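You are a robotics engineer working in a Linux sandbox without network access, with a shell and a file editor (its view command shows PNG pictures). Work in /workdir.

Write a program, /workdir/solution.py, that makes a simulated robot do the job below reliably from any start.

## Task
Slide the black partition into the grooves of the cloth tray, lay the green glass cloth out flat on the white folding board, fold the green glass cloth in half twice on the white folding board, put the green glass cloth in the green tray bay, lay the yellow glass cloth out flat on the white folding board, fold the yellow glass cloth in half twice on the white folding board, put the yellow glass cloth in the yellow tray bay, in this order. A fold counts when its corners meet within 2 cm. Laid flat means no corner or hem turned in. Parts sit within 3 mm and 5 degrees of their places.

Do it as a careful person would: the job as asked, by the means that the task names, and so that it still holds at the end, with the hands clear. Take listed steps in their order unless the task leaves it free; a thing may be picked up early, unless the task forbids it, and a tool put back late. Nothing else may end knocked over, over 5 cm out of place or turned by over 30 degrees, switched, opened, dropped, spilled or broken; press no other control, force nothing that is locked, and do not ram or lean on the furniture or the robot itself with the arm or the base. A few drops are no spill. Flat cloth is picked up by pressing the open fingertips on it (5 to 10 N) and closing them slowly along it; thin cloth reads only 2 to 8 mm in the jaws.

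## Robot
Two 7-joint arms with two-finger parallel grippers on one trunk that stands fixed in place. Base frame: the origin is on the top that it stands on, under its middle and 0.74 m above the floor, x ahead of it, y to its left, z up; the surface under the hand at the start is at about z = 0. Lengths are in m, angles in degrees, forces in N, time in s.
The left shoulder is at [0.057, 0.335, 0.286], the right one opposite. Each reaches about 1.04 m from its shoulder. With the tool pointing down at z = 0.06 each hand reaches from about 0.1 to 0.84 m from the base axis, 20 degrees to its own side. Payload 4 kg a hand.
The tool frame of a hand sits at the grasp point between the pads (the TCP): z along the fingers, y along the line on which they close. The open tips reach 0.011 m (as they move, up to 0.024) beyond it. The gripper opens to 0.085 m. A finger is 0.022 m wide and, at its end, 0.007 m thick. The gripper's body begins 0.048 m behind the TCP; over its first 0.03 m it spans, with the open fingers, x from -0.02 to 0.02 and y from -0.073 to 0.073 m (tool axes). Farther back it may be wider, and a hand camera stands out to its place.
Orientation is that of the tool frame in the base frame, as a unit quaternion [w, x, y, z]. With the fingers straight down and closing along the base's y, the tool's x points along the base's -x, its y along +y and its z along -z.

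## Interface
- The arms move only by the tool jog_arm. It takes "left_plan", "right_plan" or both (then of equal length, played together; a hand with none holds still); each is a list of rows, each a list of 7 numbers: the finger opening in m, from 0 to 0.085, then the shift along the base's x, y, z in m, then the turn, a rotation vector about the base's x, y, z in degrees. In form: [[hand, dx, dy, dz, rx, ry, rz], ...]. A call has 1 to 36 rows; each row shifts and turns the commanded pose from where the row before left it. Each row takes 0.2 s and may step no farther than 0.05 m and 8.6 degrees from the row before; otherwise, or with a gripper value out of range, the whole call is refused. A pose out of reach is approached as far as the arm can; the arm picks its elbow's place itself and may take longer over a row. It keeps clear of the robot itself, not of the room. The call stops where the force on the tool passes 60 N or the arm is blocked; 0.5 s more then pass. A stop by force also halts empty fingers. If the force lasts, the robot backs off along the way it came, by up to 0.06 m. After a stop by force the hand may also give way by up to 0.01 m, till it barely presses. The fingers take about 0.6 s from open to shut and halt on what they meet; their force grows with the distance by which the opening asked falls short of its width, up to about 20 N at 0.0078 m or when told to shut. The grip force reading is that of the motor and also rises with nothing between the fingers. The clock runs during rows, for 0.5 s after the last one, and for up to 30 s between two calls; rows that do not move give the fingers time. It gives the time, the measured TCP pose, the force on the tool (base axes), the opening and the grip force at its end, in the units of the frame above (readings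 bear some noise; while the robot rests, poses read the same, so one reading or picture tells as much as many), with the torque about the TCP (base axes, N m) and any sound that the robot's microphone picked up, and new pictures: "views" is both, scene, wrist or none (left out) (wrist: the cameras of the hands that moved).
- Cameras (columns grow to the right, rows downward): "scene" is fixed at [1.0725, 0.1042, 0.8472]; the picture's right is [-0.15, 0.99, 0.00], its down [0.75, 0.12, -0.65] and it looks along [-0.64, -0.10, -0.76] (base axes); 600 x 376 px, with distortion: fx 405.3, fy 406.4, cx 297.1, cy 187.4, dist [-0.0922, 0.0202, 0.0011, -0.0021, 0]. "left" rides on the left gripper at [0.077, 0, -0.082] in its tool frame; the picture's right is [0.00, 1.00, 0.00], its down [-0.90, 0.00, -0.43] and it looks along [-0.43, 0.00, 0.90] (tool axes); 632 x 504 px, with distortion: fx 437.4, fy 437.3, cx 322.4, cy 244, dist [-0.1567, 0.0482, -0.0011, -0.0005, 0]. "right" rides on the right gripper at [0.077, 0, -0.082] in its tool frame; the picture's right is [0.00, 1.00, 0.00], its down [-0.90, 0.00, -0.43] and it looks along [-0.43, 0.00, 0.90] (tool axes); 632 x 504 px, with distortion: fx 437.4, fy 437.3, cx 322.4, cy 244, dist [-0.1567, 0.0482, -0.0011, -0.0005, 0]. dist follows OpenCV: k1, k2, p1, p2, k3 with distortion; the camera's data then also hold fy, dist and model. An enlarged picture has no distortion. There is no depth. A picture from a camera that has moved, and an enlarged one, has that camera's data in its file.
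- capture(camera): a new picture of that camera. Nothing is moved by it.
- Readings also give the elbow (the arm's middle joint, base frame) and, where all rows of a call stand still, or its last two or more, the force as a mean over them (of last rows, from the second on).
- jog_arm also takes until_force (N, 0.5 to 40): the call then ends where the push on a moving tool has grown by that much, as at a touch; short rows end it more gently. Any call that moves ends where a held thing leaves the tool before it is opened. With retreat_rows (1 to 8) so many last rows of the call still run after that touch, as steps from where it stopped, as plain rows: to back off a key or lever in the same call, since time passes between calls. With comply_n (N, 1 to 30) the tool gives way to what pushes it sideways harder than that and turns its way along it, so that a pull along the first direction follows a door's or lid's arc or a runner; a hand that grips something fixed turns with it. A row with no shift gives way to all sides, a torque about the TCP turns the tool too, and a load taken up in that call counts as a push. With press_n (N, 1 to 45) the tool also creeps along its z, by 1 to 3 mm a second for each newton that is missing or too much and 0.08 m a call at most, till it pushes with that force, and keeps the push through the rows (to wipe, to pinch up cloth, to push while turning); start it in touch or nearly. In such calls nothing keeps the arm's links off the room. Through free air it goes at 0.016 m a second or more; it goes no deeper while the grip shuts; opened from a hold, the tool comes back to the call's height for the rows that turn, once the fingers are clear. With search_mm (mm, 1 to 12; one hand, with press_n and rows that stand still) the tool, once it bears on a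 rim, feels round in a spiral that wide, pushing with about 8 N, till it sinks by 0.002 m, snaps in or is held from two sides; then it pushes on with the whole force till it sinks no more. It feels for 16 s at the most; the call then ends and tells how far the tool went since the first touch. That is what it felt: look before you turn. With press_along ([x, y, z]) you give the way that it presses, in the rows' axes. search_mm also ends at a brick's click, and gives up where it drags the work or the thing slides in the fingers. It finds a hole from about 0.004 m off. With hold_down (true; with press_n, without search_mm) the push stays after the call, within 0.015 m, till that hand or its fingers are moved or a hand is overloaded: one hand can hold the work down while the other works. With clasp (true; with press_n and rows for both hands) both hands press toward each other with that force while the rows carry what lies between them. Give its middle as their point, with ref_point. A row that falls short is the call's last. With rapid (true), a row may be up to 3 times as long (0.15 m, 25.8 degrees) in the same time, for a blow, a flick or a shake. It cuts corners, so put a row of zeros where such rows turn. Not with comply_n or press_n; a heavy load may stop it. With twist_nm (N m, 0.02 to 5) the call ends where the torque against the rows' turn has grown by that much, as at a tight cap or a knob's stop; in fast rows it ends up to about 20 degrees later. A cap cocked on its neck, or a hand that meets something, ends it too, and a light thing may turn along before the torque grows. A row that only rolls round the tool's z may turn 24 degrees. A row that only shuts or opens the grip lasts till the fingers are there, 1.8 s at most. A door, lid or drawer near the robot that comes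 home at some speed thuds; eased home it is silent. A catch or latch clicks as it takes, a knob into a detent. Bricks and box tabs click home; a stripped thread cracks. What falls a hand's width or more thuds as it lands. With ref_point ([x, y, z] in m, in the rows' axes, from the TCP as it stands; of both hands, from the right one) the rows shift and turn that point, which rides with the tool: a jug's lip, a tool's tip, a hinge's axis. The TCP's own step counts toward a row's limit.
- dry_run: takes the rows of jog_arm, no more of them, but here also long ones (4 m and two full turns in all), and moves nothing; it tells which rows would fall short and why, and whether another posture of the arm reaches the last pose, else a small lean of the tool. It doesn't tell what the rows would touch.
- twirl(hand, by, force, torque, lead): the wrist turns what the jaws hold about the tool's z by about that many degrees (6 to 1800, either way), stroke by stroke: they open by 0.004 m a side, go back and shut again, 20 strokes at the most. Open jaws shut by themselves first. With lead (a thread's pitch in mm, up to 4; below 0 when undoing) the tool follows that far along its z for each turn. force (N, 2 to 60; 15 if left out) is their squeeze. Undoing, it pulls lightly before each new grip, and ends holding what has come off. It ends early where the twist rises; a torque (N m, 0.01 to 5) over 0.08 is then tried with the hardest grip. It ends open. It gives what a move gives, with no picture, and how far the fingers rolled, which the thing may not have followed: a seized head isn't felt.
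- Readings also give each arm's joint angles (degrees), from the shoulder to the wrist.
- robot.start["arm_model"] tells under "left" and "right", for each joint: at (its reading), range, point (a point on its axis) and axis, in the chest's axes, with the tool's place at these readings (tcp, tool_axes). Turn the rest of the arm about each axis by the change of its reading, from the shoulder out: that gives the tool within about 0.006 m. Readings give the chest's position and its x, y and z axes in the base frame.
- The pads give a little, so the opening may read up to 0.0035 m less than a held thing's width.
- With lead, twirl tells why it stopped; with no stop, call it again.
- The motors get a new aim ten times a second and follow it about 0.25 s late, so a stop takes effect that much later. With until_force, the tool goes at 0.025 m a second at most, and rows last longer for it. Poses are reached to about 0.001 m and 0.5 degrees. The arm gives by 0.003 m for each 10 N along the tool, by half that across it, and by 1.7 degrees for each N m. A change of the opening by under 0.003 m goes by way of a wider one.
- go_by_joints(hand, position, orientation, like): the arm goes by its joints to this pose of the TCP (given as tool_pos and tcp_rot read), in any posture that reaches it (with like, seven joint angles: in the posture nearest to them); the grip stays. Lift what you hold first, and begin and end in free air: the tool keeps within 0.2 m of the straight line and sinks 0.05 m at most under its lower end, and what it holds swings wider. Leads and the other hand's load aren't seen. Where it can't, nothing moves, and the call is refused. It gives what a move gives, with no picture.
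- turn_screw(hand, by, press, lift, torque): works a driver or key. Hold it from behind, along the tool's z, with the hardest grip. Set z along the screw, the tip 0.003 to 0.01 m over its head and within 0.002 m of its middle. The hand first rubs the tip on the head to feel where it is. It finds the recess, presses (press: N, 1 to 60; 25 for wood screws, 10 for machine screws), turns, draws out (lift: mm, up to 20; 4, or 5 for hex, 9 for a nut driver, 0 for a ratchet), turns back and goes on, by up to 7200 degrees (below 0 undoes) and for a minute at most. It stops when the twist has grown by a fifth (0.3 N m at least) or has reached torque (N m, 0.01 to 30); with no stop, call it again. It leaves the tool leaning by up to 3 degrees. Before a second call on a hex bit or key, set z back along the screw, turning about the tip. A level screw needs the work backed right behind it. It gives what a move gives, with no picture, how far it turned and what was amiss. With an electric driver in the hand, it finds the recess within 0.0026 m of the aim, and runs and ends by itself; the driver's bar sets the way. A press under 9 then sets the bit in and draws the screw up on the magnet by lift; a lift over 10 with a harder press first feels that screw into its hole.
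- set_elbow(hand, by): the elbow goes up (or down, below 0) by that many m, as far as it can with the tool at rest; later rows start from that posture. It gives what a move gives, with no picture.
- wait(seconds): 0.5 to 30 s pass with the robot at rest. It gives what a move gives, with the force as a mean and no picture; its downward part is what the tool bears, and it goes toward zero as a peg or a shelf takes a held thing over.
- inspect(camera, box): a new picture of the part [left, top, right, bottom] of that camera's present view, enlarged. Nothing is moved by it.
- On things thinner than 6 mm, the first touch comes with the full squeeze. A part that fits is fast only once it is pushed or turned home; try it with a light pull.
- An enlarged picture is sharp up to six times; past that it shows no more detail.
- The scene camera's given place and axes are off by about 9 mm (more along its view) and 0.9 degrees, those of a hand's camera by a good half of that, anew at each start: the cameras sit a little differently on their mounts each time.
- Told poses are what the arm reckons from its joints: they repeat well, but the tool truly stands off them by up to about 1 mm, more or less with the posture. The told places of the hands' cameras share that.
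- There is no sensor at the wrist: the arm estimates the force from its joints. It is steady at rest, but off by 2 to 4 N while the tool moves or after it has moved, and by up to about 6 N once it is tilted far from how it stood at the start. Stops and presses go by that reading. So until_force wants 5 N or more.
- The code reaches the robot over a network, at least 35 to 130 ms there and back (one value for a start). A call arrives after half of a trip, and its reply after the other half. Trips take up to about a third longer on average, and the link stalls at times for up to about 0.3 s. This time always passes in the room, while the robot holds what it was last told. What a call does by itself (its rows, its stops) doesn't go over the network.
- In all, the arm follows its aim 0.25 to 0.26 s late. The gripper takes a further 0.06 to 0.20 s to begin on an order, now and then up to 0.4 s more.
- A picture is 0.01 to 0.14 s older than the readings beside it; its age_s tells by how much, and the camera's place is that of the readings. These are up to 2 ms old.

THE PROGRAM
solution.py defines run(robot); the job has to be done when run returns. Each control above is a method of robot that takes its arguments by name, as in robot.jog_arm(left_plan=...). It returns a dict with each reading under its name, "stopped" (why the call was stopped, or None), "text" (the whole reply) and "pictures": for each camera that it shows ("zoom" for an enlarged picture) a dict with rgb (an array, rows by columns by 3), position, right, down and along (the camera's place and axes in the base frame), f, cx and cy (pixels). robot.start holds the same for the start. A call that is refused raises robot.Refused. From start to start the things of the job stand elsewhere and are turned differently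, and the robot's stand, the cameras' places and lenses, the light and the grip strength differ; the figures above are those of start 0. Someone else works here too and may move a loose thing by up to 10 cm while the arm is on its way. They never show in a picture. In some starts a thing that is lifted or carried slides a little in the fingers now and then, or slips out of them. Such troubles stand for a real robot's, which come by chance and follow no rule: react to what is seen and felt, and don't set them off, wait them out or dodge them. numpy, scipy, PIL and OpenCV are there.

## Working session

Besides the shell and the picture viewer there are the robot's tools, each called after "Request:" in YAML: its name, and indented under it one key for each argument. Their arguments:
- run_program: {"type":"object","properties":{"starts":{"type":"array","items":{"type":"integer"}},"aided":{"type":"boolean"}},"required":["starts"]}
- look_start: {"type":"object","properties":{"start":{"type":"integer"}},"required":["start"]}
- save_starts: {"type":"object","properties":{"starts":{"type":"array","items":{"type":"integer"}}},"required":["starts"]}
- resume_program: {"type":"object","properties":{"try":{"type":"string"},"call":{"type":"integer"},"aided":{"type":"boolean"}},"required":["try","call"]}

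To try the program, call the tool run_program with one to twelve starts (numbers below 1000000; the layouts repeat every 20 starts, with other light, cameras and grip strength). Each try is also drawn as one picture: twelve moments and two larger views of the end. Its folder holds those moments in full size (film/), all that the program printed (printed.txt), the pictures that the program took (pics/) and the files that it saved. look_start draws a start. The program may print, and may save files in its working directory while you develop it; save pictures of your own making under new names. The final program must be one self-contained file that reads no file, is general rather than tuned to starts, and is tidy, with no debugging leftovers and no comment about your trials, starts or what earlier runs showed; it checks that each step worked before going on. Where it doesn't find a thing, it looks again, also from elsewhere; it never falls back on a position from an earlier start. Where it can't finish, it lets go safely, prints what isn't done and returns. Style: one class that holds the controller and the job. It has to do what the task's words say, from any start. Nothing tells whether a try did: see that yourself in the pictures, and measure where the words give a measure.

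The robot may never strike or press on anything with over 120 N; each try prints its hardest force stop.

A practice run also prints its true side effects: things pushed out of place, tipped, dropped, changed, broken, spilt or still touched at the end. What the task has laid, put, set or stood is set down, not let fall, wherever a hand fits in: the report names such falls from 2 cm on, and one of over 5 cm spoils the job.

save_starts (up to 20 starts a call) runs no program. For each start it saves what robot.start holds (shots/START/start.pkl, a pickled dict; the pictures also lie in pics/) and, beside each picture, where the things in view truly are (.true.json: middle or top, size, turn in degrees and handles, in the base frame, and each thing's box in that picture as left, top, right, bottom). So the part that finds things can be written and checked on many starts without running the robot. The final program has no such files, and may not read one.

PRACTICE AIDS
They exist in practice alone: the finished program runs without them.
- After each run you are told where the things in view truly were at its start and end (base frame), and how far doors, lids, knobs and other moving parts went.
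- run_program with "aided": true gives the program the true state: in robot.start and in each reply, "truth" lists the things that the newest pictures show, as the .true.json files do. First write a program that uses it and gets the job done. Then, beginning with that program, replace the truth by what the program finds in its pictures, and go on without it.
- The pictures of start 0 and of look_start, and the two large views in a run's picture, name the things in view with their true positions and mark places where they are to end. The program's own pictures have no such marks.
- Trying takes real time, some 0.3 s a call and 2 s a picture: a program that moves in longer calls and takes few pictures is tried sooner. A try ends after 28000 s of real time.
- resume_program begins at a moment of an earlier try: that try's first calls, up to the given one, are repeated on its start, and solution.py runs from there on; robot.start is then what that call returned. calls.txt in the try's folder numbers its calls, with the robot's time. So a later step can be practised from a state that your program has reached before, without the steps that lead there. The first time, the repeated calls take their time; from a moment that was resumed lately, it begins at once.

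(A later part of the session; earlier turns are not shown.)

```bash
cd /workdir/dev; cat p3_part.py p4_clothsee.py
```

```text
    # ---------------------------------------------------------------- the partition

    @classmethod
    def plate_edges(cls, pic, centre, turn):
        """The partition's outline as this picture shows it; turn gives its axes (thickness, length, height)."""
        normal, along, up = turn.as_matrix().T
        facing = np.sign((pic["position"] - centre) @ normal) * normal * PARTITION[0] / 2
        edges = []
        for out, reach, run in ((up, 2, along), (-up, 2, along), (along, 1, up), (-along, 1, up)):
            middle = centre + out * PARTITION[reach] / 2
            middle = middle - facing * np.sign((pic["position"] - middle) @ out)
            half = run * PARTITION[3 - reach] / 2
            edges.append((middle - half, middle + half, out, "black"))
        return edges

    def fit_plate(self, pictures, frame, z, standing):
        """The partition near this frame and height: its frame, how far it is tilted from lying flat, and how well it fits."""
        def model(x):
            turn = Rotation.from_euler("yxz", [x[4], x[5], x[2]], degrees=True)
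            return [(pic, self.plate_edges(pic, x[[0, 1, 3]], turn)) for pic in pictures]

        spread = np.array([0.03, 0.03, 10, *((1e-5, 1e-3, 1e-3) if standing else (0.01, 20, 5))])
        x, share = self.fit(model, [*frame, z, 0 if standing else 90, 0], spread, (0.02, 0.008, 0.003))
        return SimpleNamespace(frame=x[:3], tilt=np.hypot(x[4] - 90, x[5]), standing=standing, share=share)

    def face_views(self, frame):
        """Two pictures of the partition's face."""
        yaw = min(self.yaws("left", frame[2]), key=lambda y: abs(y - 170))
        return [self.view("left", self.at(frame, 0, y), 0.26, yaw, slant) for y, slant in ((0.03, 28), (-0.03, 20))]

    def measure_plate(self, guess):
        """The partition, standing or lying, if closer views show it near this frame."""
        views, plates = self.face_views(guess), []
        for z, standing in ((PARTITION[2] / 2 + min(self.walls_round(guess), TRAY_FLOOR), True), (0.008, False)):
            near = [frame for pic in views for frame in self.dark_patches(pic, z) if np.linalg.norm(frame[:2] - guess[:2]) < 0.06]
            plates.append(self.fit_plate(views, (near + [guess])[0], z, standing))
        best = max(plates, key=lambda plate: plate.share + 0.1 * plate.standing)
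        return best if best.share > (0.6 if best.standing else 0.85) or self.in_grooves(best) else None

    def find_partition(self):
        """Looks for the partition at the board's near edge, then all over the table."""
        def finder(pic):
            return next(filter(None, map(self.measure_plate, self.dark_patches(pic, PARTITION[2] / 3)[:2])), None)

        return finder(self.view("left", self.at(self.board, -BOARD[0] / 2, 0), 0.38, 180, 17)) or self.search(finder, "partition")

    def still_stands(self, pic, frame):
        """Whether the picture shows the partition's top edge where it was measured."""
        across = np.linspace(-0.004, 0.004, 17)
        strip = [[self.at(frame, x, y, PARTITION[2]) for x in across] for y in np.linspace(-0.05, 0.05, 60)]
        profile = np.median(cv2.remap(pic["rgb"].astype(np.float32), self.project(pic, strip), None, cv2.INTER_LINEAR), axis=0)
        return np.abs(profile[3:] - profile[:-3]).sum(1).max() > 14

    def walls_round(self, frame):
        """The height of the tray's walls if this place lies within them."""
        return TRAY[2] if np.all(np.abs(self.within(self.tray, frame)) < np.array(TRAY[:2]) / 2) else 0.0

    def close_on_plate(self, centre):
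        """Shuts the left hand on the partition's top edge and notes how it sits in the tool frame."""
        self.set_grip(["left"], 0.0, 4)
        tool = self.where("left")
        self.load["left"] = SimpleNamespace(cloth=False, centre=self.attitude(tool).inv().apply(centre - tool[:3]) * [1, 0, 1],
                                            turn=FINGERS_DOWN.inv() * Rotation.from_euler("z", -90, degrees=True))
        return self.holds("left")

    def take_standing(self, frame):
        """Draws the standing partition up out of its stand."""
        yaw = min(self.yaws("left", frame[2] + 90), key=lambda y: abs(y - 90))
        self.grip["left"] = 0.05
        return (self.travel({"left": self.pose(self.at(frame, 0.03, 0, 0.12), yaw)}, rest=2)
                and self.still_stands(self.picture("left"), frame)
                and self.move({"left": [self.pose(self.at(frame, 0, 0, 0.092), yaw)]}, rest=1)
                and self.move({"left": [self.pose(self.at(frame, 0, 0, 0.053), yaw)]}, until_force=8)
                and self.close_on_plate(self.at(frame, 0, 0, PARTITION[2] / 2))
                and self.lift(["left"], 0.032 + self.walls_round(frame), step=0.012))

    def take_lying(self, plate):
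        """Picks the lying partition up by its long edges and hands it to the left hand; a tilted one is first laid flat."""
        yaw = min(self.yaws("right", plate.frame[2] + 90), key=lambda y: abs(y + 90))
        place, self.grip["right"] = plate.frame[:2] - 0.06 * self.way(yaw), 0.074
        above, down = (self.by_tips("right", np.append(place, z), yaw, way=self.way(yaw)) for z in (0.04 + self.walls_round(plate.frame), -0.005))
        if not self.travel({"right": above}):
            return False
        self.move({"right": [down]}, step=0.005, until_force=6)
        self.lift(["right"], 0.0035 - GIVE * min(self.force("right")[2], 0))
        self.set_grip(["right"], 0.0, 3)
        self.load["right"] = SimpleNamespace(cloth=False)
        if not (0.04 < self.now["right_opening"] < 0.064 and self.lift(["right"], 0.025 + self.walls_round(plate.frame), step=0.012)):
            return False
        if plate.tilt > 8 or self.now["right_opening"] < 0.055:
            self.move({"right": [self.pose(self.at(self.board, 0, 0.06, self.where("right")[2]), self.board[2] - 90)]}, step=0.03)
            return False
        centre, sideways = self.at(self.board, 0, 0, 0.065), self.way(self.board[2] + 90)
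        giving, taking = self.pose(centre, self.board[2], 45 * sideways), self.pose(centre, self.board[2] + 180, -45 * sideways)
        giving[:3] -= self.attitude(giving).apply([-0.06, 0, self.tip_length(PARTITION[2]) - PARTITION[0] / 2])
        self.grip["left"] = 0.04
        if not (self.move({"right": [giving]}, step=0.03) and self.travel({"left": self.backed(taking, 0.075)})
                and self.holds("right") and self.move({"left": [self.backed(taking, 0.023)]}, until_force=10)
                and self.close_on_plate(centre)):
            return False
        self.set_grip(["right"], OPEN)
        self.load["right"] = None
        self.move({"right": [self.backed(giving, 0.06)]}, step=0.02)
        self.park()
        return self.move({"left": [self.pose(centre + 0.025 * UP, self.board[2] + 180)]}, step=0.02)

    def backed(self, pose, by):
        """This pose, drawn back along the fingers."""
        return pose - np.append(by * self.attitude(pose).apply(UP), np.zeros(3))

    def check_hold(self):
        """Shows the held partition to the right camera and notes how it sits in the fingers now."""
        hold = self.load["left"]
        if not self.move({"left": [self.pose(self.at(self.board, 0.0, 0.03, 0.095), self.board[2] + 90)]}, step=0.035):
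            return False
        tool, attitude = self.where("left"), self.attitude(self.where("left"))
        centre, turn = tool[:3] + attitude.apply(hold.centre), attitude * hold.turn
        self.grip["right"] = OPEN
        watch = self.pose((0, 0, 0), self.board[2] - 5, 28 * self.way(self.board[2]))
        watch[:3] = self.at(self.board, -0.26, 0.0, 0.25) - self.attitude(watch).apply(CAMERA)
        self.travel({"right": watch}, rest=2)
        pic = self.picture("right")
        self.park()

        def slid(x):
            along, up = turn.apply([0, 1, 0]), attitude.apply(-UP)
            return centre + x[0] * along + x[1] * up, turn * Rotation.from_euler("x", x[2], degrees=True)

        x, share = self.fit(lambda x: [(pic, self.plate_edges(pic, *slid(x)))], np.zeros(3),
                            np.array([0.02, 0.02, 15]), (0.02, 0.008, 0.003))
        if share > 0.4 and (np.hypot(*x[:2]) > 0.002 or abs(x[2]) > 1):
            hold.centre, hold.turn = attitude.inv().apply(slid(x)[0] - tool[:3]), attitude.inv() * slid(x)[1]
        return self.holds("left")

    def over_grooves(self, bottom, shift=0.0):
        """The pose of the left hand that holds the partition in line with the grooves, its lower edge at this height."""
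        frame, hold = np.array([*self.tray[:2], self.wrap(self.tray[2], 180)]), self.load["left"]
        attitude = Rotation.from_euler("z", frame[2], degrees=True) * hold.turn.inv()
        return self.as_pose(self.at(frame, 0, shift, bottom + PARTITION[2] / 2) - attitude.apply(hold.centre), attitude, 90)

    def slide_in(self, shift):
        """Lowers the held partition into the grooves; tells whether it went home."""
        self.follow_tray()
        self.lift(["left"], 0.02)
        if not self.move({"left": [self.over_grooves(TRAY[2] + 0.015)]}, step=0.035, rest=2):
            return False
        tray = self.fit_tray(self.picture("left"), self.tray)
        if tray is None or not self.holds("left"):
            return False
        if np.linalg.norm(tray[:2] - self.tray[:2]) > 0.0015 or abs(tray[2] - self.tray[2]) > 0.6:
            self.tray = tray
        self.move({"left": [self.over_grooves(TRAY[2] + 0.004, shift)]}, step=0.02, rest=1)
        self.move({"left": [self.over_grooves(TRAY_FLOOR - 0.003, shift)]}, step=0.005, until_force=10)
        short = self.where("left")[2] - self.over_grooves(TRAY_FLOOR)[2]
        if short > 0.008 and self.holds("left"):
            self.lift(["left"], TRAY[2] + 0.02 - short, step=0.015)
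        return short <= 0.008

    def in_grooves(self, plate):
        return (plate.standing and plate.share > 0.3 and np.linalg.norm(plate.frame[:2] - self.tray[:2]) < 0.004
                and abs(self.wrap(plate.frame[2] - self.tray[2], 180)) < 3)

    def sits_in_grooves(self):
        return self.in_grooves(self.fit_plate(self.face_views(self.tray), self.tray, TRAY_FLOOR + PARTITION[2] / 2, True))

    def fit_partition(self):
        """One go at bringing the partition from wherever it is into the grooves; tells whether it is seen sitting there."""
        plate = self.find_partition()
        if self.in_grooves(plate):
            return True
        if plate.standing and not self.walls_round(plate.frame):
            self.stand = plate.frame
        if not (self.take_standing(plate.frame) if plate.standing else self.take_lying(plate)):
            return False
        for shift in (0.0, 0.0015, -0.0015, 0.0):
            if not self.check_hold():
                break
            if self.slide_in(shift):
                self.let_go(["left"], 0.03)
                if self.sits_in_grooves():
                    return True
                self.park()
                self.follow_tray()
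                return self.sits_in_grooves()
        return False

    def set_plate_down(self, hand):
        """Lowers the partition, if this hand still has it, onto the board and lets go."""
        if self.holds(hand):
            here = self.where(hand)
            self.move({hand: [self.pose(self.at(self.board, 0, 0.03, max(here[2], 0.06)), here[3])]}, step=0.03)
            self.lift([hand], -self.where(hand)[2], step=0.005, until_force=6)
            self.lift([hand], 0.001)
        self.let_go([hand], min(self.now[hand + "_opening"] + 0.025, OPEN))

    # ---------------------------------------------------------------- seeing a cloth

    def surface(self, xy):
        """Height of the board or the table at this place."""
        return BOARD[2] if np.all(np.abs(self.within(self.board, xy)) < np.array(BOARD[:2]) / 2) else 0.0

    @staticmethod
    def filled(polygon, box, cell, shape):
        """The cells of a map that this polygon covers."""
        return cv2.fillPoly(np.zeros(shape, np.uint8), [np.int32(np.round((np.array(polygon) - [box[0], box[2]])[:, ::-1] / cell))], 1) > 0

    def cloth_map(self, pic, colour, box, z, cell):
        """Maps of where the picture shows this cloth, and of where it could show it; the tray is left out."""
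        image, shown = self.top_view(pic, box, z, cell)
        shown &= ~self.filled(self.rectangle(self.tray, TRAY), box, cell, shown.shape)
        return self.coloured(image, colour) & shown, shown

    def outline(self, pic, colour, z=BOARD[2] + 0.0015):
        """The cloth's outline, counterclockwise with a point every millimetre; None where it is not seen."""
        cell = 0.001
        mask = self.cloth_map(pic, colour, TABLE, z, cell)[0].astype(np.uint8)
        mask = cv2.morphologyEx(mask, cv2.MORPH_OPEN, cv2.getStructuringElement(cv2.MORPH_CROSS, (3, 3)))
        contour = max(cv2.findContours(mask, cv2.RETR_EXTERNAL, cv2.CHAIN_APPROX_NONE)[0], key=cv2.contourArea, default=None)
        if contour is None or cv2.contourArea(contour) * cell ** 2 < 0.003:
            return None
        ring = gaussian_filter1d(contour[:, 0, ::-1] * cell + [TABLE[0], TABLE[2]], 1.0, axis=0, mode="wrap")
        ring = ring if cv2.contourArea(ring.astype(np.float32), True) > 0 else ring[::-1]
        ring = np.vstack([ring, ring[:1]])
        run = np.append(0, np.cumsum(np.linalg.norm(np.diff(ring, axis=0), axis=1)))
        return np.stack([np.interp(np.arange(0, run[-1], 0.001), run, c) for c in ring.T], 1)

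    @staticmethod
    def cross(a, b):
        return a[..., 0] * b[..., 1] - a[..., 1] * b[..., 0]

    @classmethod
    def straight_run(cls, points, slack):
        """How many of these points keep near a straight line."""
        for count in range(12, len(points), 3):
            if np.abs(cls.cross(points[:count] - points[0], cls.unit(points[count] - points[0]))).max() > slack + 0.02 * count / 1000:
                return count - 3
        return len(points)

    @classmethod
    def corners(cls, ring):
        """The outline's corners: tip, the way in, both legs (ways and straight lengths), angle and bluntness."""
        ahead, behind = np.roll(ring, -12, 0) - ring, np.roll(ring, 12, 0) - ring
        angles = np.degrees(np.arctan2(cls.cross(ahead, behind), np.sum(ahead * behind, 1))) % 360
        found = []
        for k in np.flatnonzero((angles < 140) & (angles == minimum_filter1d(angles, 21, mode="wrap"))):
            sides = [ring[(k + sense * np.arange(3, min(320, len(ring) // 2))) % len(ring)] for sense in (1, -1)]
            lengths = np.array([cls.straight_run(side, 0.0015) for side in sides])
            ends = [side[:min(length, 30)] for side, length in zip(sides, lengths)]
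            legs = np.array([cls.unit(end[len(end) // 2:].mean(0) - end[:len(end) // 2].mean(0)) for end in ends])
            if cls.cross(*legs) < 0.2:
                continue
            tip = ends[0].mean(0) + legs[0] * cls.cross(ends[1].mean(0) - ends[0].mean(0), legs[1]) / cls.cross(*legs)
            found.append(SimpleNamespace(tip=tip, inward=cls.unit(legs.sum(0)), legs=legs, lengths=(lengths + 3) / 1000, index=k,
                                         angle=np.degrees(np.arccos(legs[0] @ legs[1])), blunt=np.linalg.norm(ring - tip, axis=1).min()))
        for corner in found:
            corner.merit = (np.exp(-((corner.angle - 88) / 20) ** 2) * np.exp(-(max(corner.blunt - 0.002, 0) / 0.002) ** 2)
                            * np.sqrt(min(corner.lengths.min(), 0.06) / 0.06))
        return sorted(found, key=lambda corner: -corner.merit)

    @classmethod
    def quad(cls, ring):
        """For a four-sided outline: where its sides meet (counterclockwise), and how far the cloth falls short of each place."""
        box = cv2.boxPoints(cv2.minAreaRect(ring.astype(np.float32)))
        tips = []
        for k in np.sort([np.linalg.norm(ring - corner, axis=1).argmin() for corner in box]):
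            sides = [ring[(k + sense * np.arange(18, 60)) % len(ring)] for sense in (1, -1)]
            legs = [cls.unit(side[21:].mean(0) - side[:21].mean(0)) for side in sides]
            tips.append(sides[0].mean(0) + legs[0] * cls.cross(sides[1].mean(0) - sides[0].mean(0), legs[1]) / max(cls.cross(*legs), 0.5))
        return np.array(tips), np.array([np.linalg.norm(ring - tip, axis=1).min() for tip in tips])

    @staticmethod
    def cover(ring):
        """The share of a whole cloth's area that lies within this outline."""
        return cv2.contourArea(ring.astype(np.float32)) / CLOTH ** 2

    def in_view(self, pic, points, margin=0.006):
        """Which of these places the picture shows together with their surroundings."""
        around = np.asarray(points)[:, None] + margin * np.array([[1, 0], [0, 1], [-1, 0], [0, -1]])
        return self.unhidden(pic, self.project(pic, np.concatenate([around, np.full_like(around[..., :1], BOARD[2])], -1))).all(1)

    def relief(self, pic, corner):
        """How unevenly the cloth is lit just inside a corner; a single flat layer is lit evenly."""
        steps = np.arange(0.005, 0.05, 0.002)
        patch = corner.tip + steps[:, None, None] * corner.legs[0] + steps[:, None] * corner.legs[1]
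        green = self.sample(pic, patch, BOARD[2] + 0.0015)[..., 1]
        return cv2.GaussianBlur(np.log(green + 5), (0, 0), 1.2).std()

    def sample(self, pic, places, z):
        """The picture's colours at a grid of level places."""
        pixels = self.project(pic, np.concatenate([places, np.full_like(places[..., :1], z)], -1))
        return cv2.remap(pic["rgb"], pixels, None, cv2.INTER_LINEAR).astype(np.float32)

    def sight(self, pic, colour, centre):
        """What a picture shows of the cloth near this place: its outline, its corners, and whether that is all of it."""
        ring = self.outline(pic, colour, self.surface(centre) + 0.0015)
        if ring is None:
            return None
        corners = [c for c in self.corners(ring) if self.in_view(pic, [c.tip], 0.012)[0]]
        for corner in corners:
            corner.relief = self.relief(pic, corner)
        return SimpleNamespace(colour=colour, ring=ring, centre=(ring.min(0) + ring.max(0)) / 2, cover=self.cover(ring),
                               corners=corners, whole=self.in_view(pic, ring).all())

    def find_cloth(self, colour):
        """Looks at the whole cloth with a hand's camera."""
        ring, seen = self.outline(self.picture("scene"), colour), None
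        for _ in range(4):
            if ring is None:
                ring = self.search(lambda pic: self.outline(pic, colour), colour + " cloth")
            near = (ring.min(0) + ring.max(0)) / 2
            if seen is None and np.abs(self.within(self.board, near)).max() < 0.1:
                near = self.board[:2]
            on_board = self.within(self.board, near)[1] > -BOARD[1] / 2
            hand, height, slant = ("left", 0.5, 21) if on_board else ("right", 0.38, 17)
            seen = self.sight(self.view(hand, near, height, SIDE[hand] * 5, slant), colour, near)
            if seen and seen.whole:
                break
            ring = seen.ring if seen else None
        if seen is None:
            raise RuntimeError("the %s cloth was not found" % colour)
        return seen

    def overlook(self, colour):
        """Looks at the cloth on the board with the scene camera, while a hand may be holding it."""
        self.park()
        return self.sight(self.close_up(self.board, (0.42, 0.46)), colour, self.board[:2]) or SimpleNamespace(corners=[])

    def agreement(self, hand, place, seen):
        """The share of the surroundings of this place that the hand's camera shows as they were seen before."""
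        box = (place[0] - 0.06, place[0] + 0.06, place[1] - 0.06, place[1] + 0.06)
        mask, shown = self.cloth_map(self.picture(hand), seen.colour, box, self.surface(place) + 0.0015, 0.002)
        expected = self.filled(seen.ring, box, 0.002, mask.shape) & shown
        return (mask & expected).sum() / max((mask | expected).sum(), 1)

    def lopsidedness(self, hand, colour, inward):
        """By how much the cloth reaches farther to one side of the ridge that this hand holds than to the other."""
        tips, pic = self.tips(hand)[:2], self.picture(hand)
        out = np.arange(-0.15, 0.1505, 0.001)
        lines = tips + np.linspace(0.012, 0.028, 9)[:, None, None] * inward + out[:, None] * self.way(self.heading(inward) + 90)
        on_cloth = out[self.coloured(self.sample(pic, lines, BOARD[2] + 0.002), colour).mean(0) > 0.5]
        return abs(on_cloth.min() + on_cloth.max()) if len(on_cloth) else CLOTH
```

```bash
cd /workdir/dev; cat p5_clothmove.py p6_flat.py
```

```text
    # ---------------------------------------------------------------- handling a cloth

    def spot(self, hand, place, way, stay=True, then=0.0):
        """A place at which a hand closes along this way, with a yaw that leaves room for a turn by so much.

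        With stay, the finger to which the way points stays where it lands and the other comes to it."""
        options = self.wrap(self.heading(way) - 90, 180) + 180 * np.arange(-2, 3)
        yaw = min(options, key=lambda option: max(abs(SIDE[hand] * y - 145) for y in (option, option + then)))
        return SimpleNamespace(place=place, yaw=yaw, stay=self.unit(way) * stay)

    def lean_at(self, hand, spot):
        """How far the hand has to lean to reach this spot with both fingertips."""
        return np.hypot(*self.by_tips(hand, np.append(spot.place, 0.005), spot.yaw, way=self.way(spot.yaw))[4:])

    def has_room(self, hand, spot, opening=BITE):
        """Whether the hand reaches this spot and its fingers, so far open, come down clear of the tray and the stand."""
        span = spot.place + np.linspace(-1, 1, 7)[:, None] * (opening / 2 + 0.015) * self.way(spot.yaw + 90)
        gaps = [(np.abs(self.within(frame, span)) - np.array(size[:2]) / 2).max(1).min()
                for frame, size in ((self.tray, TRAY), (self.stand, STAND)) if frame is not None]
        return self.lean_at(hand, spot) < 28 and min(gaps) > 0.016 and spot.place[0] > 0.17 and SIDE[hand] * spot.place[1] > -0.22

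    def splay(self, places):
        """For hands at these places, the leans that keep their wrists and cameras apart."""
        middle = np.mean(list(places.values()), 0)
        return {h: self.unit(middle - place) * np.clip(320 * (0.1 - np.linalg.norm(middle - place)), 0, 16) for h, place in places.items()}

    def touching(self, spots):
        """The poses in which the fingertips nearly touch at these spots."""
        leans = self.splay({h: spot.place for h, spot in spots.items()})
        if len(spots) == 2 and spots["left"].place[1] - spots["right"].place[1] < 0.1:
            near = min(spots, key=lambda h: spots[h].place[0])
            way = self.way(spots[near].yaw)
            leans[near] = max(np.linalg.norm(leans[near]), 12) * way * np.sign(way @ (spots[near].place - self.shoulder[near][:2]))
        return {h: self.by_tips(h, np.append(spot.place, self.surface(spot.place) + 0.004), spot.yaw, leans[h], self.way(spot.yaw))
                for h, spot in spots.items()}

    def land(self, spots, opening, seen):
        """Brings the fingertips down to their spots, unless the cloth turns out not to lie as it was seen."""
        self.grip.update({h: opening for h in spots})
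        down = self.touching(spots)
        return (self.travel({h: pose + [0, 0, 0.055, 0, 0, 0] for h, pose in down.items()}, height=0.1, rest=2)
                and all(self.agreement(h, spot.place, seen) > 0.5 for h, spot in spots.items())
                and (self.move({h: [pose] for h, pose in down.items()}, step=0.025) or not self.now["stopped"]))

    def press(self, drifts, openings, force=6.0, turn=0.0):
        """Presses the fingertips down, then takes the jaws through these openings while each hand drifts and turns so far."""
        rows = len(openings)
        self.jog({h: [[self.grip[h]] + [0] * 6] * 4 + [[width, *np.divide(drift, rows), 0, 0, 0, turn / rows] for width in openings]
                  for h, drift in drifts.items()}, press_n=force)
        for h in drifts:
            self.grip[h], self.pressed[h] = openings[-1], force

    def pinch(self, spots, seen, opening=BITE):
        """Pinches cloth up: gathers it to a ridge while pressing, eases off, and shuts on the ridge."""
        if not (all(self.has_room(h, spot, opening) for h, spot in spots.items()) and self.land(spots, opening, seen)):
            return False
        gathered = 0.016
        self.press({h: spot.stay * (opening - gathered) / 2 for h, spot in spots.items()}, [(opening + gathered) / 2, gathered])
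        self.lift(spots, 0.0016)
        self.set_grip(spots, 0.0, 1)
        for h, spot in spots.items():
            self.load[h] = SimpleNamespace(cloth=True, opening=opening, stay=spot.stay @ self.way(spot.yaw + 90))
        self.lift(spots, 0.02, step=0.01)
        return all(self.now[h + "_opening"] > 0.00155 for h in spots)

    def inward(self, hand):
        """The way from a pinching hand to the finger that stayed; nothing if both moved."""
        return self.load[hand].stay * self.way(self.where(hand)[3] + 90)

    def put_down(self, hands=HANDS):
        """Sets pinched cloth down and opens the fingers while they press, which draws the ridge flat again.

        The fingers come down slanting inward, so that the loose tip is wiped outward and not under."""
        hands = [h for h in hands if self.load[h]]
        if not hands:
            return
        if max(self.tips(h)[2] for h in hands) > 0.06:
            if not any(self.holds(h) for h in hands):
                return self.let_go(hands, 0.03)
            self.carry([self.together(hands, self.at(self.board, -0.05, 0), 0.035)], step=0.025)
        inward = {h: self.inward(h) for h in hands}
        spots = {h: SimpleNamespace(place=self.tips(h)[:2] + self.sweep * inward[h], yaw=self.where(h)[3]) for h in hands}
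        self.move({h: [pose] for h, pose in self.touching(spots).items()}, step=0.012)
        opening = max(self.load[h].opening for h in hands) + 0.004
        self.press({h: -inward[h] * (opening / 2 + self.sweep + self.overdraw) for h in hands}, np.linspace(0, opening, 5)[1:])
        self.load.update({h: None for h in hands})
        self.lift(hands, 0.06)

    def together(self, hands, middle, z, turn=0.0, tilt=(0.0, 0.0), wider=0.0):
        """Poses that take the hands as one: the middle of their fingertips to this place, turned about it and tilted."""
        centre = np.mean([self.tips(h)[:2] for h in hands], 0)
        arms = {h: self.tips(h)[:2] - centre for h in hands}
        places = {h: middle + self.way(self.heading(arm) + turn) * (np.linalg.norm(arm) + wider / 2) for h, arm in arms.items()}
        leans = self.splay(places)
        return {h: self.by_tips(h, np.append(places[h], z), self.where(h)[3] + turn, leans[h] + tilt) for h in hands}

    def carry(self, stations, **options):
        """Takes the hands through these stations; tells whether they still hold the cloth."""
        self.move({h: [station[h] for station in stations] for h in stations[0]}, **options)
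        return all(self.holds(h) for h in stations[0])

    def hang(self, hands, place, z, turn=0.0):
        """Lifts the cloth off and brings it over this place."""
        start = np.mean([self.tips(h)[:2] for h in hands], 0)
        return self.carry([self.together(hands, start + (place - start) * gone, z * high, turn * gone)
                           for gone, high in ((0.1, 0.5), (0.3, 0.9), (0.65, 1), (1, 1))], step=0.035, rest=1)

    def drape(self, hands, end, z, tilt=0.0):
        """Trails the hanging cloth down until the fingertips are at this place and height."""
        start = np.mean([self.tips(h) for h in hands], 0)
        back = self.unit(start[:2] - end)
        return self.carry([self.together(hands, start[:2] + (end - start[:2]) * gone, z + (start[2] - z) * high, 0, back * tilt * gone)
                           for gone, high in ((0.27, 0.8), (0.55, 0.54), (0.82, 0.23), (1, 0))], step=0.025)

    def draw_over_edge(self, hands, length, end, z, tilt=0.0):
        """Lets the end of the hanging cloth down past the table's far edge and draws the cloth back over it.

        The edge wipes the trailing corners straight. The fingertips end at this (x, y) of the board."""
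        if self.edge is None:
            return self.drape(hands, self.at(self.board, *end), z, tilt)
        start = self.within(self.board, np.mean([self.tips(h) for h in hands], 0))
        beyond = self.edge + 0.025 + 0.12 * length
        path = [(beyond, length + 0.03), (beyond, 0.6 * length), (self.edge - 0.25 * length, 0.4 * length),
                (self.edge - 0.7 * length, max(0.22 * length, z)), (end[0], z)]
        return self.carry([self.together(hands, self.at(self.board, x, np.interp(x, (end[0], beyond), (end[1], start[1]))), height,
                                         tilt=tilt * self.way(self.board[2])) for x, height in path], step=0.028)

    # ---------------------------------------------------------------- laying a cloth flat

    def corner_spot(self, hand, corner, then=0.0):
        """A pinch along a corner's diagonal, with both fingers on the cloth; a little askew where the hand then reaches better."""
        ways = {skew: self.way(self.heading(corner.inward) + skew) for skew in (0, 10, -10, 20, -20)}
        spots = {skew: self.spot(hand, corner.tip + 0.018 * corner.inward + BITE / 2 * way, way, then=then) for skew, way in ways.items()}
        return spots[min(spots, key=lambda skew: max(self.lean_at(hand, spots[skew]), 12) + 0.5 * abs(skew))]

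    def hem_spot(self, hand, seen, corner, leg, along, inset=0.012, **options):
        """A pinch along one of a corner's hems, so far from its tip."""
        ends = seen.ring[(corner.index + (1, -1)[leg] * (int(1000 * along) + np.array([-20, 20]))) % len(seen.ring)]
        way = self.unit(ends[1] - ends[0])
        return self.spot(hand, ends.mean(0) + inset * self.way(self.heading(way) + (90, -90)[leg]), way, **options)

    @staticmethod
    def lies_free(corner):
        """Whether a corner is a square one with long, straight hems, as a single layer has them."""
        return corner.merit > 0.4 and corner.lengths.min() > 0.08

    def grasp_spot(self, hand, seen, corner):
        """A corner that lies free is taken along its diagonal, any other by its longer hem."""
        then = self.wrap(self.board[2] - self.heading(corner.inward))
        if self.lies_free(corner) or corner.lengths.max() < 0.045:
            return self.corner_spot(hand, corner, then)
        return self.hem_spot(hand, seen, corner, int(corner.lengths.argmax()), 0.043, then=then)

    def trail(self, hand):
        """Hangs the cloth from one hand and draws it out across the board, toward the robot."""
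        side, yaw = SIDE[hand], self.where(hand)[3]
        goals = yaw + self.wrap(self.board[2] - self.heading(self.inward(hand))) + 360 * np.arange(-1, 2)
        goal = side * np.clip(min(side * goals, key=lambda y: abs(y - 180)), 60, 270)
        return (self.hang([hand], self.at(self.board, 0.12, -0.045 - side * 0.03), 0.36, goal - yaw)
                and self.draw_over_edge([hand], 0.33, (-0.145, -0.03 + side * 0.07), 0.032))

    def hang_across(self, x, y, z, span=0.0):
        """Hangs the cloth from both hands, side by side and at least this far apart, over this place of the board."""
        apart, top = (self.tips("left") - self.tips("right"))[:2], self.at(self.board, x, y)
        held = self.hang(HANDS, top, z, self.wrap(self.board[2] + 90 - self.heading(apart)))
        if held and span > np.linalg.norm(apart) + 0.002:
            held = self.carry([self.together(HANDS, top, z, wider=min(span - np.linalg.norm(apart), 0.06))], step=0.005, until_force=6)
        return held

    def lay_by_corners(self, sense):
        """Lays the cloth, held at two neighbouring corners, on the middle of the board; sense is the way it is drawn along x."""
        if sense < 0 and self.hang_across(0.1, 0, 0.26, 0.18):
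            self.draw_over_edge(HANDS, 0.23, (-0.078, 0), 0.032)
        if sense > 0 and self.hang_across(-0.2, 0, 0.26, 0.18):
            self.drape(HANDS, self.at(self.board, 0.09, 0), 0.032)
        self.put_down()

    def hem_odds(self, seen, a, b):
        """How likely it is that these corners of the outline are the two ends of one of the cloth's hems."""
        hem = b.tip - a.tip
        if not (0.215 < np.linalg.norm(hem) < 0.3 and min(a.legs[0] @ self.unit(hem), -b.legs[1] @ self.unit(hem)) > 0.88):
            return 0.0
        along = (b.index - a.index) % len(seen.ring) / 1000
        return 1 / (1 + np.exp(47 * abs(along - CLOTH) + 13 * (a.relief + b.relief) - 0.8 * np.log(a.merit * b.merit) - 4.3))

    def lay_by_pair(self, seen, skip):
        """Takes the two best neighbouring corners and lays the cloth out by them; tells whether there were any."""
        options = []
        for a, b in itertools.permutations([c for c in seen.corners if c.merit > 0.1], 2):
            odds = self.hem_odds(seen, a, b)
            for sense, ends in ((-1, (a, b)), (1, (b, a))):
                turn = self.wrap(self.board[2] + sense * 90 - self.heading(b.tip - a.tip))
                if odds > np.interp(seen.cover, (0.42, 0.56, 0.75), (1, 0.3, 0.02)) and abs(turn) < 110:
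                    spots = {h: self.corner_spot(h, c, turn) for h, c in zip(HANDS, ends)}
                    if all(self.has_room(h, spot) for h, spot in spots.items()):
                        options.append((odds - abs(turn) / 900 - 0.1 * (sense > 0), sense, spots))
        if not options:
            return False
        options.sort(key=lambda option: -option[0])
        _, sense, spots = options[skip % min(len(options), 3)]
        if self.pinch(spots, seen):
            self.lay_by_corners(sense)
        self.put_down()
        return True

    def can_join(self, holder, spot):
        """Whether the other hand can pinch at this spot without the arms crossing."""
        ahead, aside = self.within((*self.tips(holder)[:2], self.board[2]), spot.place)
        return self.has_room(OTHER[holder], spot) and SIDE[holder] * aside < 0.3 * abs(ahead)

    def lay_with_neighbour(self, holder, seen, single):
        """Lays the cloth out by the held corner and by a free one whose hem runs to it; tells whether there was one.

        Unless that corner is known to be a single layer, it is taken by this hem, clear of what may lie on it."""
        free = OTHER[holder]
        for corner in seen.corners:
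            back = self.tips(holder)[:2] - corner.tip
            leg = int(np.argmax(corner.legs @ back))
            likely = corner.merit > 0.2 if single else corner.merit > 0.55 and corner.lengths.min() > 0.055
            if likely and 0.16 < np.linalg.norm(back) < 0.265 and corner.legs[leg] @ self.unit(back) > 0.88:
                then = self.wrap(self.board[2] + SIDE[holder] * 90 - self.heading(back))
                spot = self.corner_spot(free, corner, then) if single else self.hem_spot(free, seen, corner, leg, 0.043, then=then)
                if self.can_join(holder, spot):
                    if self.pinch({free: spot}, seen):
                        self.lay_by_corners(-1)
                    return True
        return False

    def open_out(self, holder, seen, tail, least):
        """Takes a hem near the trailing corner as well and doubles the cloth askew, which lays a neighbour of the held corner bare.

        Tells whether a hem of at least this length lay free for that."""
        free, side, back = OTHER[holder], SIDE[holder], self.tips(holder)[:2] - tail.tip
        for leg in np.argsort(-side * tail.legs @ self.way(self.board[2] + 90)):
            spot = self.hem_spot(free, seen, tail, leg, np.clip(tail.lengths[leg] - 0.035, 0.07, 0.1), stay=False, then=-side * 90)
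            if (np.linalg.norm(back) > 0.265 and tail.merit > 0.3 and tail.lengths[leg] > least
                    and tail.legs[leg] @ self.unit(back) < 0.89 and self.can_join(holder, spot)):
                if (self.pinch({free: spot}, seen) and self.hang_across(-0.15, side * 0.015, 0.26)
                        and self.drape(HANDS, self.at(self.board, 0.125, side * 0.015), 0.032)):
                    self.put_down([free])
                    self.lay_with_neighbour(holder, self.overlook(seen.colour), True)
                return True
        return False

    def first_grasp(self, seen, skip):
        """A hand and a spot at which to take the cloth up: by a corner, or else by its edge."""
        hands = HANDS if self.within(self.board, seen.centre)[1] > 0.03 else HANDS[::-1]
        options = [[(h, self.grasp_spot(h, seen, corner)) for h in hands] for corner in seen.corners]
        for point in sorted(seen.ring[::40], key=lambda p: np.linalg.norm(p - self.board[:2])):
            inward = self.unit(seen.centre - point)
            options.append([(h, self.spot(h, point + 0.044 * inward, inward)) for h in hands])
        options = [fit[0] for fit in ([grasp for grasp in option if self.has_room(*grasp)] for option in options) if fit]
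        if not options:
            raise RuntimeError("the %s cloth lies out of reach" % seen.colour)
        return options[skip % len(options)]

    def unfurl(self, seen, skip):
        """Trails the cloth by one corner after another until the other hand finds a hem by which to open it out."""
        hand, spot = self.first_grasp(seen, skip)
        for least in (0.1, 0.085, 0.05):
            if not (self.pinch({hand: spot}, seen) and self.trail(hand)):
                break
            held, seen = self.tips(hand)[:2], self.overlook(seen.colour)
            if not seen.corners:
                break
            tail = max(seen.corners, key=lambda c: (c.merit + 0.05) * np.exp(np.linalg.norm(c.tip - held) / 0.03))
            if self.lay_with_neighbour(hand, seen, False) or self.open_out(hand, seen, tail, least):
                break
            self.put_down()
            if self.has_room(OTHER[hand], self.grasp_spot(OTHER[hand], seen, tail)):
                hand = OTHER[hand]
            spot = self.grasp_spot(hand, seen, tail)
        self.put_down()

    def square(self, seen):
        """The quad's corners (far right, far left, near left, near right), how far each is blunted, and the sides."""
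        tips, short = self.quad(seen.ring)
        first = int(np.argmax(self.within(self.board, tips) @ [1, -1]))
        tips, short = np.roll(tips, -first, 0), np.roll(short, -first)
        return tips, short, np.linalg.norm(np.roll(tips, -1, 0) - tips, axis=1)

    def sharpness(self, seen):
        """The merits of the four corners of a cloth that lies nearly open; nothing for one that is turned in."""
        tips, short, _ = self.square(seen)
        return [max([c.merit for c in seen.corners if np.linalg.norm(c.tip - tip) < 0.014 and gap < 0.009], default=0.0)
                for tip, gap in zip(tips, short)]

    def drag(self, seen, sense):
        """Pulls the cloth a little way by its far or its near corners, which draws out wrinkles and sets it straight."""
        tips = self.square(seen)[0]
        x = sense * (0.112 + max(sense * self.within(self.board, tips.mean(0))[0] + 0.018, 0.0))
        spots = {h: SimpleNamespace(place=tips[k] + 0.035 * self.unit(tips.mean(0) - tips[k]), yaw=SIDE[h] * 90)
                 for h, k in zip(HANDS, (1, 0) if sense > 0 else (2, 3))}
        if all(self.has_room(h, spot, 0.0) for h, spot in spots.items()) and self.land(spots, 0.0, seen):
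            self.press({h: self.at(self.board, x, SIDE[h] * 0.1135) - spot.place for h, spot in spots.items()}, [0.0] * 8, 5)
            self.lift(HANDS, 0.04)

    def lay_flat(self, colour):
        """Works on the cloth until it lies flat on the board; gives what was seen of it last."""
        drags = unfurled = stuck = 0
        before = None
        for _ in range(16):
            seen = self.find_cloth(colour)
            tips, short, sides = self.square(seen)
            local = self.within(self.board, tips)
            unchanged = before is not None and abs(seen.cover - before.cover) < 0.04 and np.linalg.norm(seen.centre - before.centre) < 0.03
            stuck, before = stuck + 1 if unchanged and not drags else 0, seen
            if seen.cover > 0.82 and sides.min() > 0.2:
                clean = min(self.sharpness(seen)) > 0.2 and np.abs(local).max() < 0.17
                slack = max(CLOTH - sides.min(), (1 - seen.cover) * CLOTH)
                if clean and slack < (0.01 if drags < 2 else 0.015):
                    return seen
                if drags < 2 and short.max() < 0.011 and sides.min() > 0.235 and (slack > 0.01 or not drags):
                    far_slack = sides[2] - sides[0]
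                    self.drag(seen, np.sign(far_slack) if abs(far_slack) > 0.006 and not drags else -1 if local[:, 0].mean() > 0 else 1)
                    drags += 1
                    continue
            drags = 0
            if not self.lay_by_pair(seen, stuck // 2):
                self.unfurl(seen, unfurled // 2)
                unfurled += 1
        raise RuntimeError("the %s cloth could not be laid flat" % colour)
```

```bash
cd /workdir/dev; cat p7_fold.py p8_job.py; cat says.sh tags2.py lib.py state.py; ls /workdir /workdir/tries | head -80
```

```text
    # ---------------------------------------------------------------- folding and storing

    def crease_end(self, seen, a, b, out, inset):
        """The place just inside the outline, in the middle between corners a and b; out is the way out of the cloth."""
        frame = np.array([*(a + b) / 2, self.heading(out)])
        local = self.within(frame, seen.ring)
        return self.at(frame, np.median(local[(np.abs(local[:, 1]) < 0.015) & (local[:, 0] > -0.05), 0]) - inset, 0)

    def fold(self, seen, ends, yaws, inset):
        """Lifts the cloth by both ends of a middle line, so that its halves hang together, and lays it down doubled.

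        ends names for each hand the two corners between which it pinches."""
        tips = self.square(seen)[0]
        line = self.unit(tips[ends["left"]].mean(0) - tips[ends["right"]].mean(0))
        spots = {h: SimpleNamespace(place=self.crease_end(seen, *tips[ends[h]], SIDE[h] * line, inset),
                                    yaw=self.heading(line) + yaws[h], stay=np.zeros(2)) for h in HANDS}
        if (self.pinch(spots, seen) and self.lift(HANDS, 0.025, rest=1)
                and max(self.lopsidedness(h, seen.colour, -SIDE[h] * line) for h in HANDS) < 0.014
                and self.hang_across(0.1, 0, 0.165) and self.draw_over_edge(HANDS, CLOTH / 2, (-0.05, 0), 0.012, self.fold_tilt)):
            self.let_go(HANDS, 0.026)
            return True
        self.put_down()
        return False

    def fold_once(self, seen):
        return self.fold(seen, {"left": [1, 2], "right": [0, 3]}, {"left": 0, "right": -180}, 0.011)

    def fold_twice(self, seen):
        return self.fold(seen, {"left": [0, 1], "right": [2, 3]}, {"left": 180, "right": -180}, 0.02)

    def bay(self, colour):
        """The tray's x at the middle of this colour's bay."""
        return BAY_OFFSET if colour == "green" else -BAY_OFFSET

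    def turn_to_tray(self, seen):
        """Presses on the folded cloth and slides it in front of its bay, turning its spine from the robot to the tray."""
        tips = self.square(seen)[0]
        spine = self.heading(tips[2] + tips[3] - tips[0] - tips[1])
        turn = self.wrap(self.board[2] + 90 - spine)
        x = np.clip(self.within(self.board, self.at(self.tray, self.bay(seen.colour), 0))[0], -0.085, 0.085)
        spot = self.spot("left", tips.mean(0), self.way(spine + 45), then=turn)
        if not self.land({"left": spot}, 0.08, seen):
            return False
        self.press({"left": self.at(self.board, x, 0.03) - spot.place}, [0.08] * 14, 5, turn)
        self.lift(["left"], 0.05)
        return True

    def slide_into_bay(self, seen):
        """Takes the folded cloth at its spine, which faces the tray, and draws it over the wall into its bay."""
        tips = self.square(seen)[0]
        inward = self.unit(tips[0] + tips[3] - tips[1] - tips[2])
        turn = self.wrap(self.wrap(self.tray[2], 180) - 90 - self.heading(inward))
        spot = self.spot("left", (tips[1] + tips[2]) / 2 + 0.008 * inward, inward)
        if not (self.pinch({"left": spot}, seen, 0.06) and self.now["left_opening"] > self.spine_grip):
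            self.put_down()
            return False
        frame = np.array([*self.at(self.tray, self.bay(seen.colour), 0), self.wrap(self.tray[2], 180)])
        path = ((-0.17, 0.045, 5), (-0.135, 0.06, 15), (-0.05, 0.058, 25), (0.02, 0.035, 25), (0.052, 0.016, 15))
        held = self.carry([self.together(["left"], self.at(frame, 0, y), z, turn, -tilt * self.way(frame[2] + 90))
                           for y, z, tilt in path], step=0.02)
        self.let_go(["left"], 0.03)
        return held

    def hang_into_bay(self, seen):
        """Takes the folded cloth where its four corners meet, so that they stay together, and lays it into its bay."""
        tips = self.square(seen)[0]
        inward = self.unit(tips[3] - tips[1])
        frame = np.array([*self.at(self.tray, self.bay(seen.colour), 0), self.wrap(self.tray[2], 180)])
        outward = self.unit(self.unit(frame[:2] - self.tray[:2]) + self.way(frame[2] + 90))
        turn = self.wrap(self.heading(-outward) - self.heading(inward))
        spot = self.spot("left", tips[1] + 0.052 * inward, inward, then=turn)
        if not (self.pinch({"left": spot}, seen, 0.06) and self.now["left_opening"] > self.spine_grip):
            return False
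        start = frame[:2] - 0.085 * outward
        held = (self.hang(["left"], spot.place + 0.04 * inward, 0.2) and self.hang_over(start, turn)
                and self.drape(["left"], frame[:2] + 0.043 * outward, 0.03))
        self.put_down()
        return held

    def hang_over(self, start, turn):
        return self.carry([self.together(["left"], start, z, turn) for z in (0.2, 0.14)], step=0.025, rest=1)
    # ---------------------------------------------------------------- the job

    sweep, overdraw, fold_tilt, spine_grip, hem_inset = 0.02, 0.003, 30, 0.0031, 0.012

    def free_hands(self):
        """Sets down whatever the hands hold."""
        for h in HANDS:
            if self.load[h] and not self.load[h].cloth:
                self.set_plate_down(h)
        self.put_down()

    def persist(self, step, tries, failure):
        """Repeats a step until it tells that it worked."""
        for _ in range(tries):
            worked = step()
            self.free_hands()
            if worked:
                return
        raise RuntimeError(failure)

    def extent(self, seen):
        """The sides, shorter first, of the smallest rectangle round the cloth."""
        return np.sort(cv2.minAreaRect(seen.ring.astype(np.float32))[1])

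    def has_shape(self, seen, shares):
        """Whether the outline fills a rectangle with these shares of the cloth's side, as it does when the layers' corners meet."""
        sides = self.extent(seen)
        return np.all(np.abs(sides - CLOTH * np.array(shares)) < 0.04) and seen.cover * CLOTH ** 2 > 0.75 * sides.prod()

    def fold_up(self, colour):
        """One go at laying the cloth out and folding it twice; tells whether it is seen to lie so."""
        if not self.fold_once(self.lay_flat(colour)):
            return False
        seen = self.find_cloth(colour)
        for _ in range(3):
            if not self.has_shape(seen, (0.5, 1)):
                break
            self.fold_twice(seen)
            seen = self.find_cloth(colour)
        self.folded = seen
        return self.has_shape(seen, (0.5, 0.5))

    def store(self, colour):
        """Puts the folded cloth into its bay."""
        self.persist(lambda: self.turn_to_tray(self.find_cloth(colour)), 3, "the folded %s cloth could not be turned" % colour)
        self.park()
        self.follow_tray()
        self.persist(lambda: self.slide_into_bay(self.find_cloth(colour)), 4, "the folded %s cloth could not be picked up" % colour)

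    def do_cloth(self, colour):
        self.colour = colour
        self.persist(lambda: self.fold_up(colour), 4, "the %s cloth could not be folded" % colour)
        self.store(colour)
#!/bin/bash
# usage: says.sh runnum [t0 [t1]]
for d in $(ls -d /workdir/runs/$1_start* | sort -V); do echo -n "== ${d##*start}: "; awk -v a=${2:-0} -v b=${3:-99999} '/ SAY | NOTE |STRAIGHTEN/{t=$2; sub(/t=/,"",t); sub(/\]/,"",t); if (t+0>=a && t+0<=b) {$1="";$2=int(t); print}}' $d/log.txt | grep -v "changed by as much" | sed 's/ SAY//; s/hand out of reach, approached as far as the arm can//; s/; the commanded pose is now the measured one//; s/  */ /g' | cut -c1-170 | tr '\n' ';'; echo; done
"""usage: tags2.py cols width tags t0 t1 runs...   top views for 'look' with true corners (size = height), raw pictures for the rest"""
from lib import *
J = job(); ims = []
cols, w, tags, t0, t1 = int(sys.argv[1]), int(sys.argv[2]), sys.argv[3].split(','), float(sys.argv[4]), float(sys.argv[5])
for R in sys.argv[6:]:
    R = '/workdir/runs/' + R
    for l in open(R + '/log.txt'):
        if ' TAG ' not in l: continue
        name, n = l.split()[-2:]
        t = float(l.split('t=')[1].split(']')[0])
        if name not in tags or not t0 <= t <= t1: continue
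        p = loadpic(R + '/p%03d.pkl' % int(n))
        if name.startswith('look'):
            J.board, J.tray = p['board'], p['tray']
            c = p['board'][:2] if p['camera'] == 'scene' else p['position'][:2] + J.way(p['poses'][p['camera']][3]) * p['position'][2] * 0.33
            box = (c[0] - 0.2, c[0] + 0.2, c[1] - 0.25, c[1] + 0.25); im = bgr(J.top_view(p, box, 0.005, 0.001)[0])
            px = lambda q: (int((q[1] - box[2]) * 1000), int((q[0] - box[0]) * 1000))
            for t in p['truth'] or []:
                for k, q in enumerate(t.get('own_corners', [])):
                    cv2.circle(im, px(q), 5, (255, 0, 255), 2); cv2.putText(im, str(k), (px(q)[0] + 6, px(q)[1]), 0, 0.6, (255, 0, 255), 2)
        else:
            im = bgr(p['rgb'])
        cv2.putText(im, '%s:%s t%.0f' % (R.split('start')[1], n, p['clock']), (3, 22), 0, 0.7, (0, 0, 255), 2); ims.append(im)
mont(ims, '/workdir/pics/m.png', cols, w)
import pickle, glob, json, sys, os
import numpy as np, cv2
sys.path.insert(0, '/workdir/dev')
from mont import mont
np.set_printoptions(precision=4, suppress=True, linewidth=220)
exec(''.join(open(f).read() for f in sorted(glob.glob('/workdir/dev/p[0-9]_*.py'))))
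def loadpic(f):
    p = pickle.load(open(f, 'rb')); p['rgb'] = cv2.imdecode(p['rgb'], 1); return p
def truth0(R):
    s = int(R.rstrip('/').split('start')[1]) % 20
    return {t['name']: t for t in json.load(open(f'/workdir/shots/{s}/pics/000_scene.true.json'))['things']}
def job():
    class Rb: start = pickle.load(open('/workdir/shots/0/start.pkl', 'rb'))
    return ClothJob(Rb())
def bgr(im): return np.ascontiguousarray(np.clip(im, 0, 255).astype(np.uint8)[:, :, ::-1])
"""usage: state.py run  -> dev/resume_state.py"""
from lib import *
R = '/workdir/runs/' + sys.argv[1]; mount = {}
for f in sorted(glob.glob(R + '/p*.pkl'))[::-1]:
    p = loadpic(f)
    if p['camera'] != 'scene' and p['camera'] not in mount and p['board'] is not None:
        u, _, v = np.linalg.svd(p['told'][1]); A = u @ v
        mount[p['camera']] = np.append(A.T @ (p['position'] - p['told'][0]), Rotation.from_matrix(A.T @ ClothJob.axes(p)).as_rotvec()).tolist()
        board, tray = p['board'].tolist(), p['tray'].tolist()
    if len(mount) == 2: break
st = pickle.load(open('/workdir/shots/0/start.pkl', 'rb'))
am = {h: {'point': np.array(st['arm_model'][h]['point']).tolist()} for h in HANDS}
open('/workdir/dev/resume_state.py', 'w').write(f'''def resumed(robot):
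    robot.start.setdefault('arm_model', {am})
    s = Dev(robot); s.mount = {{h: np.array(v) for h, v in {mount}.items()}}; s.board = np.array({board}); s.tray = np.array({tray})
    for h in HANDS:
        if s.grip[h] < 0.012: s.grip[h] = 0.0
    return s
''')
/workdir:
__pycache__
dev
pics
runs
shots
solution.py
start0ls: cannot access '/workdir/tries': No such file or directory
```

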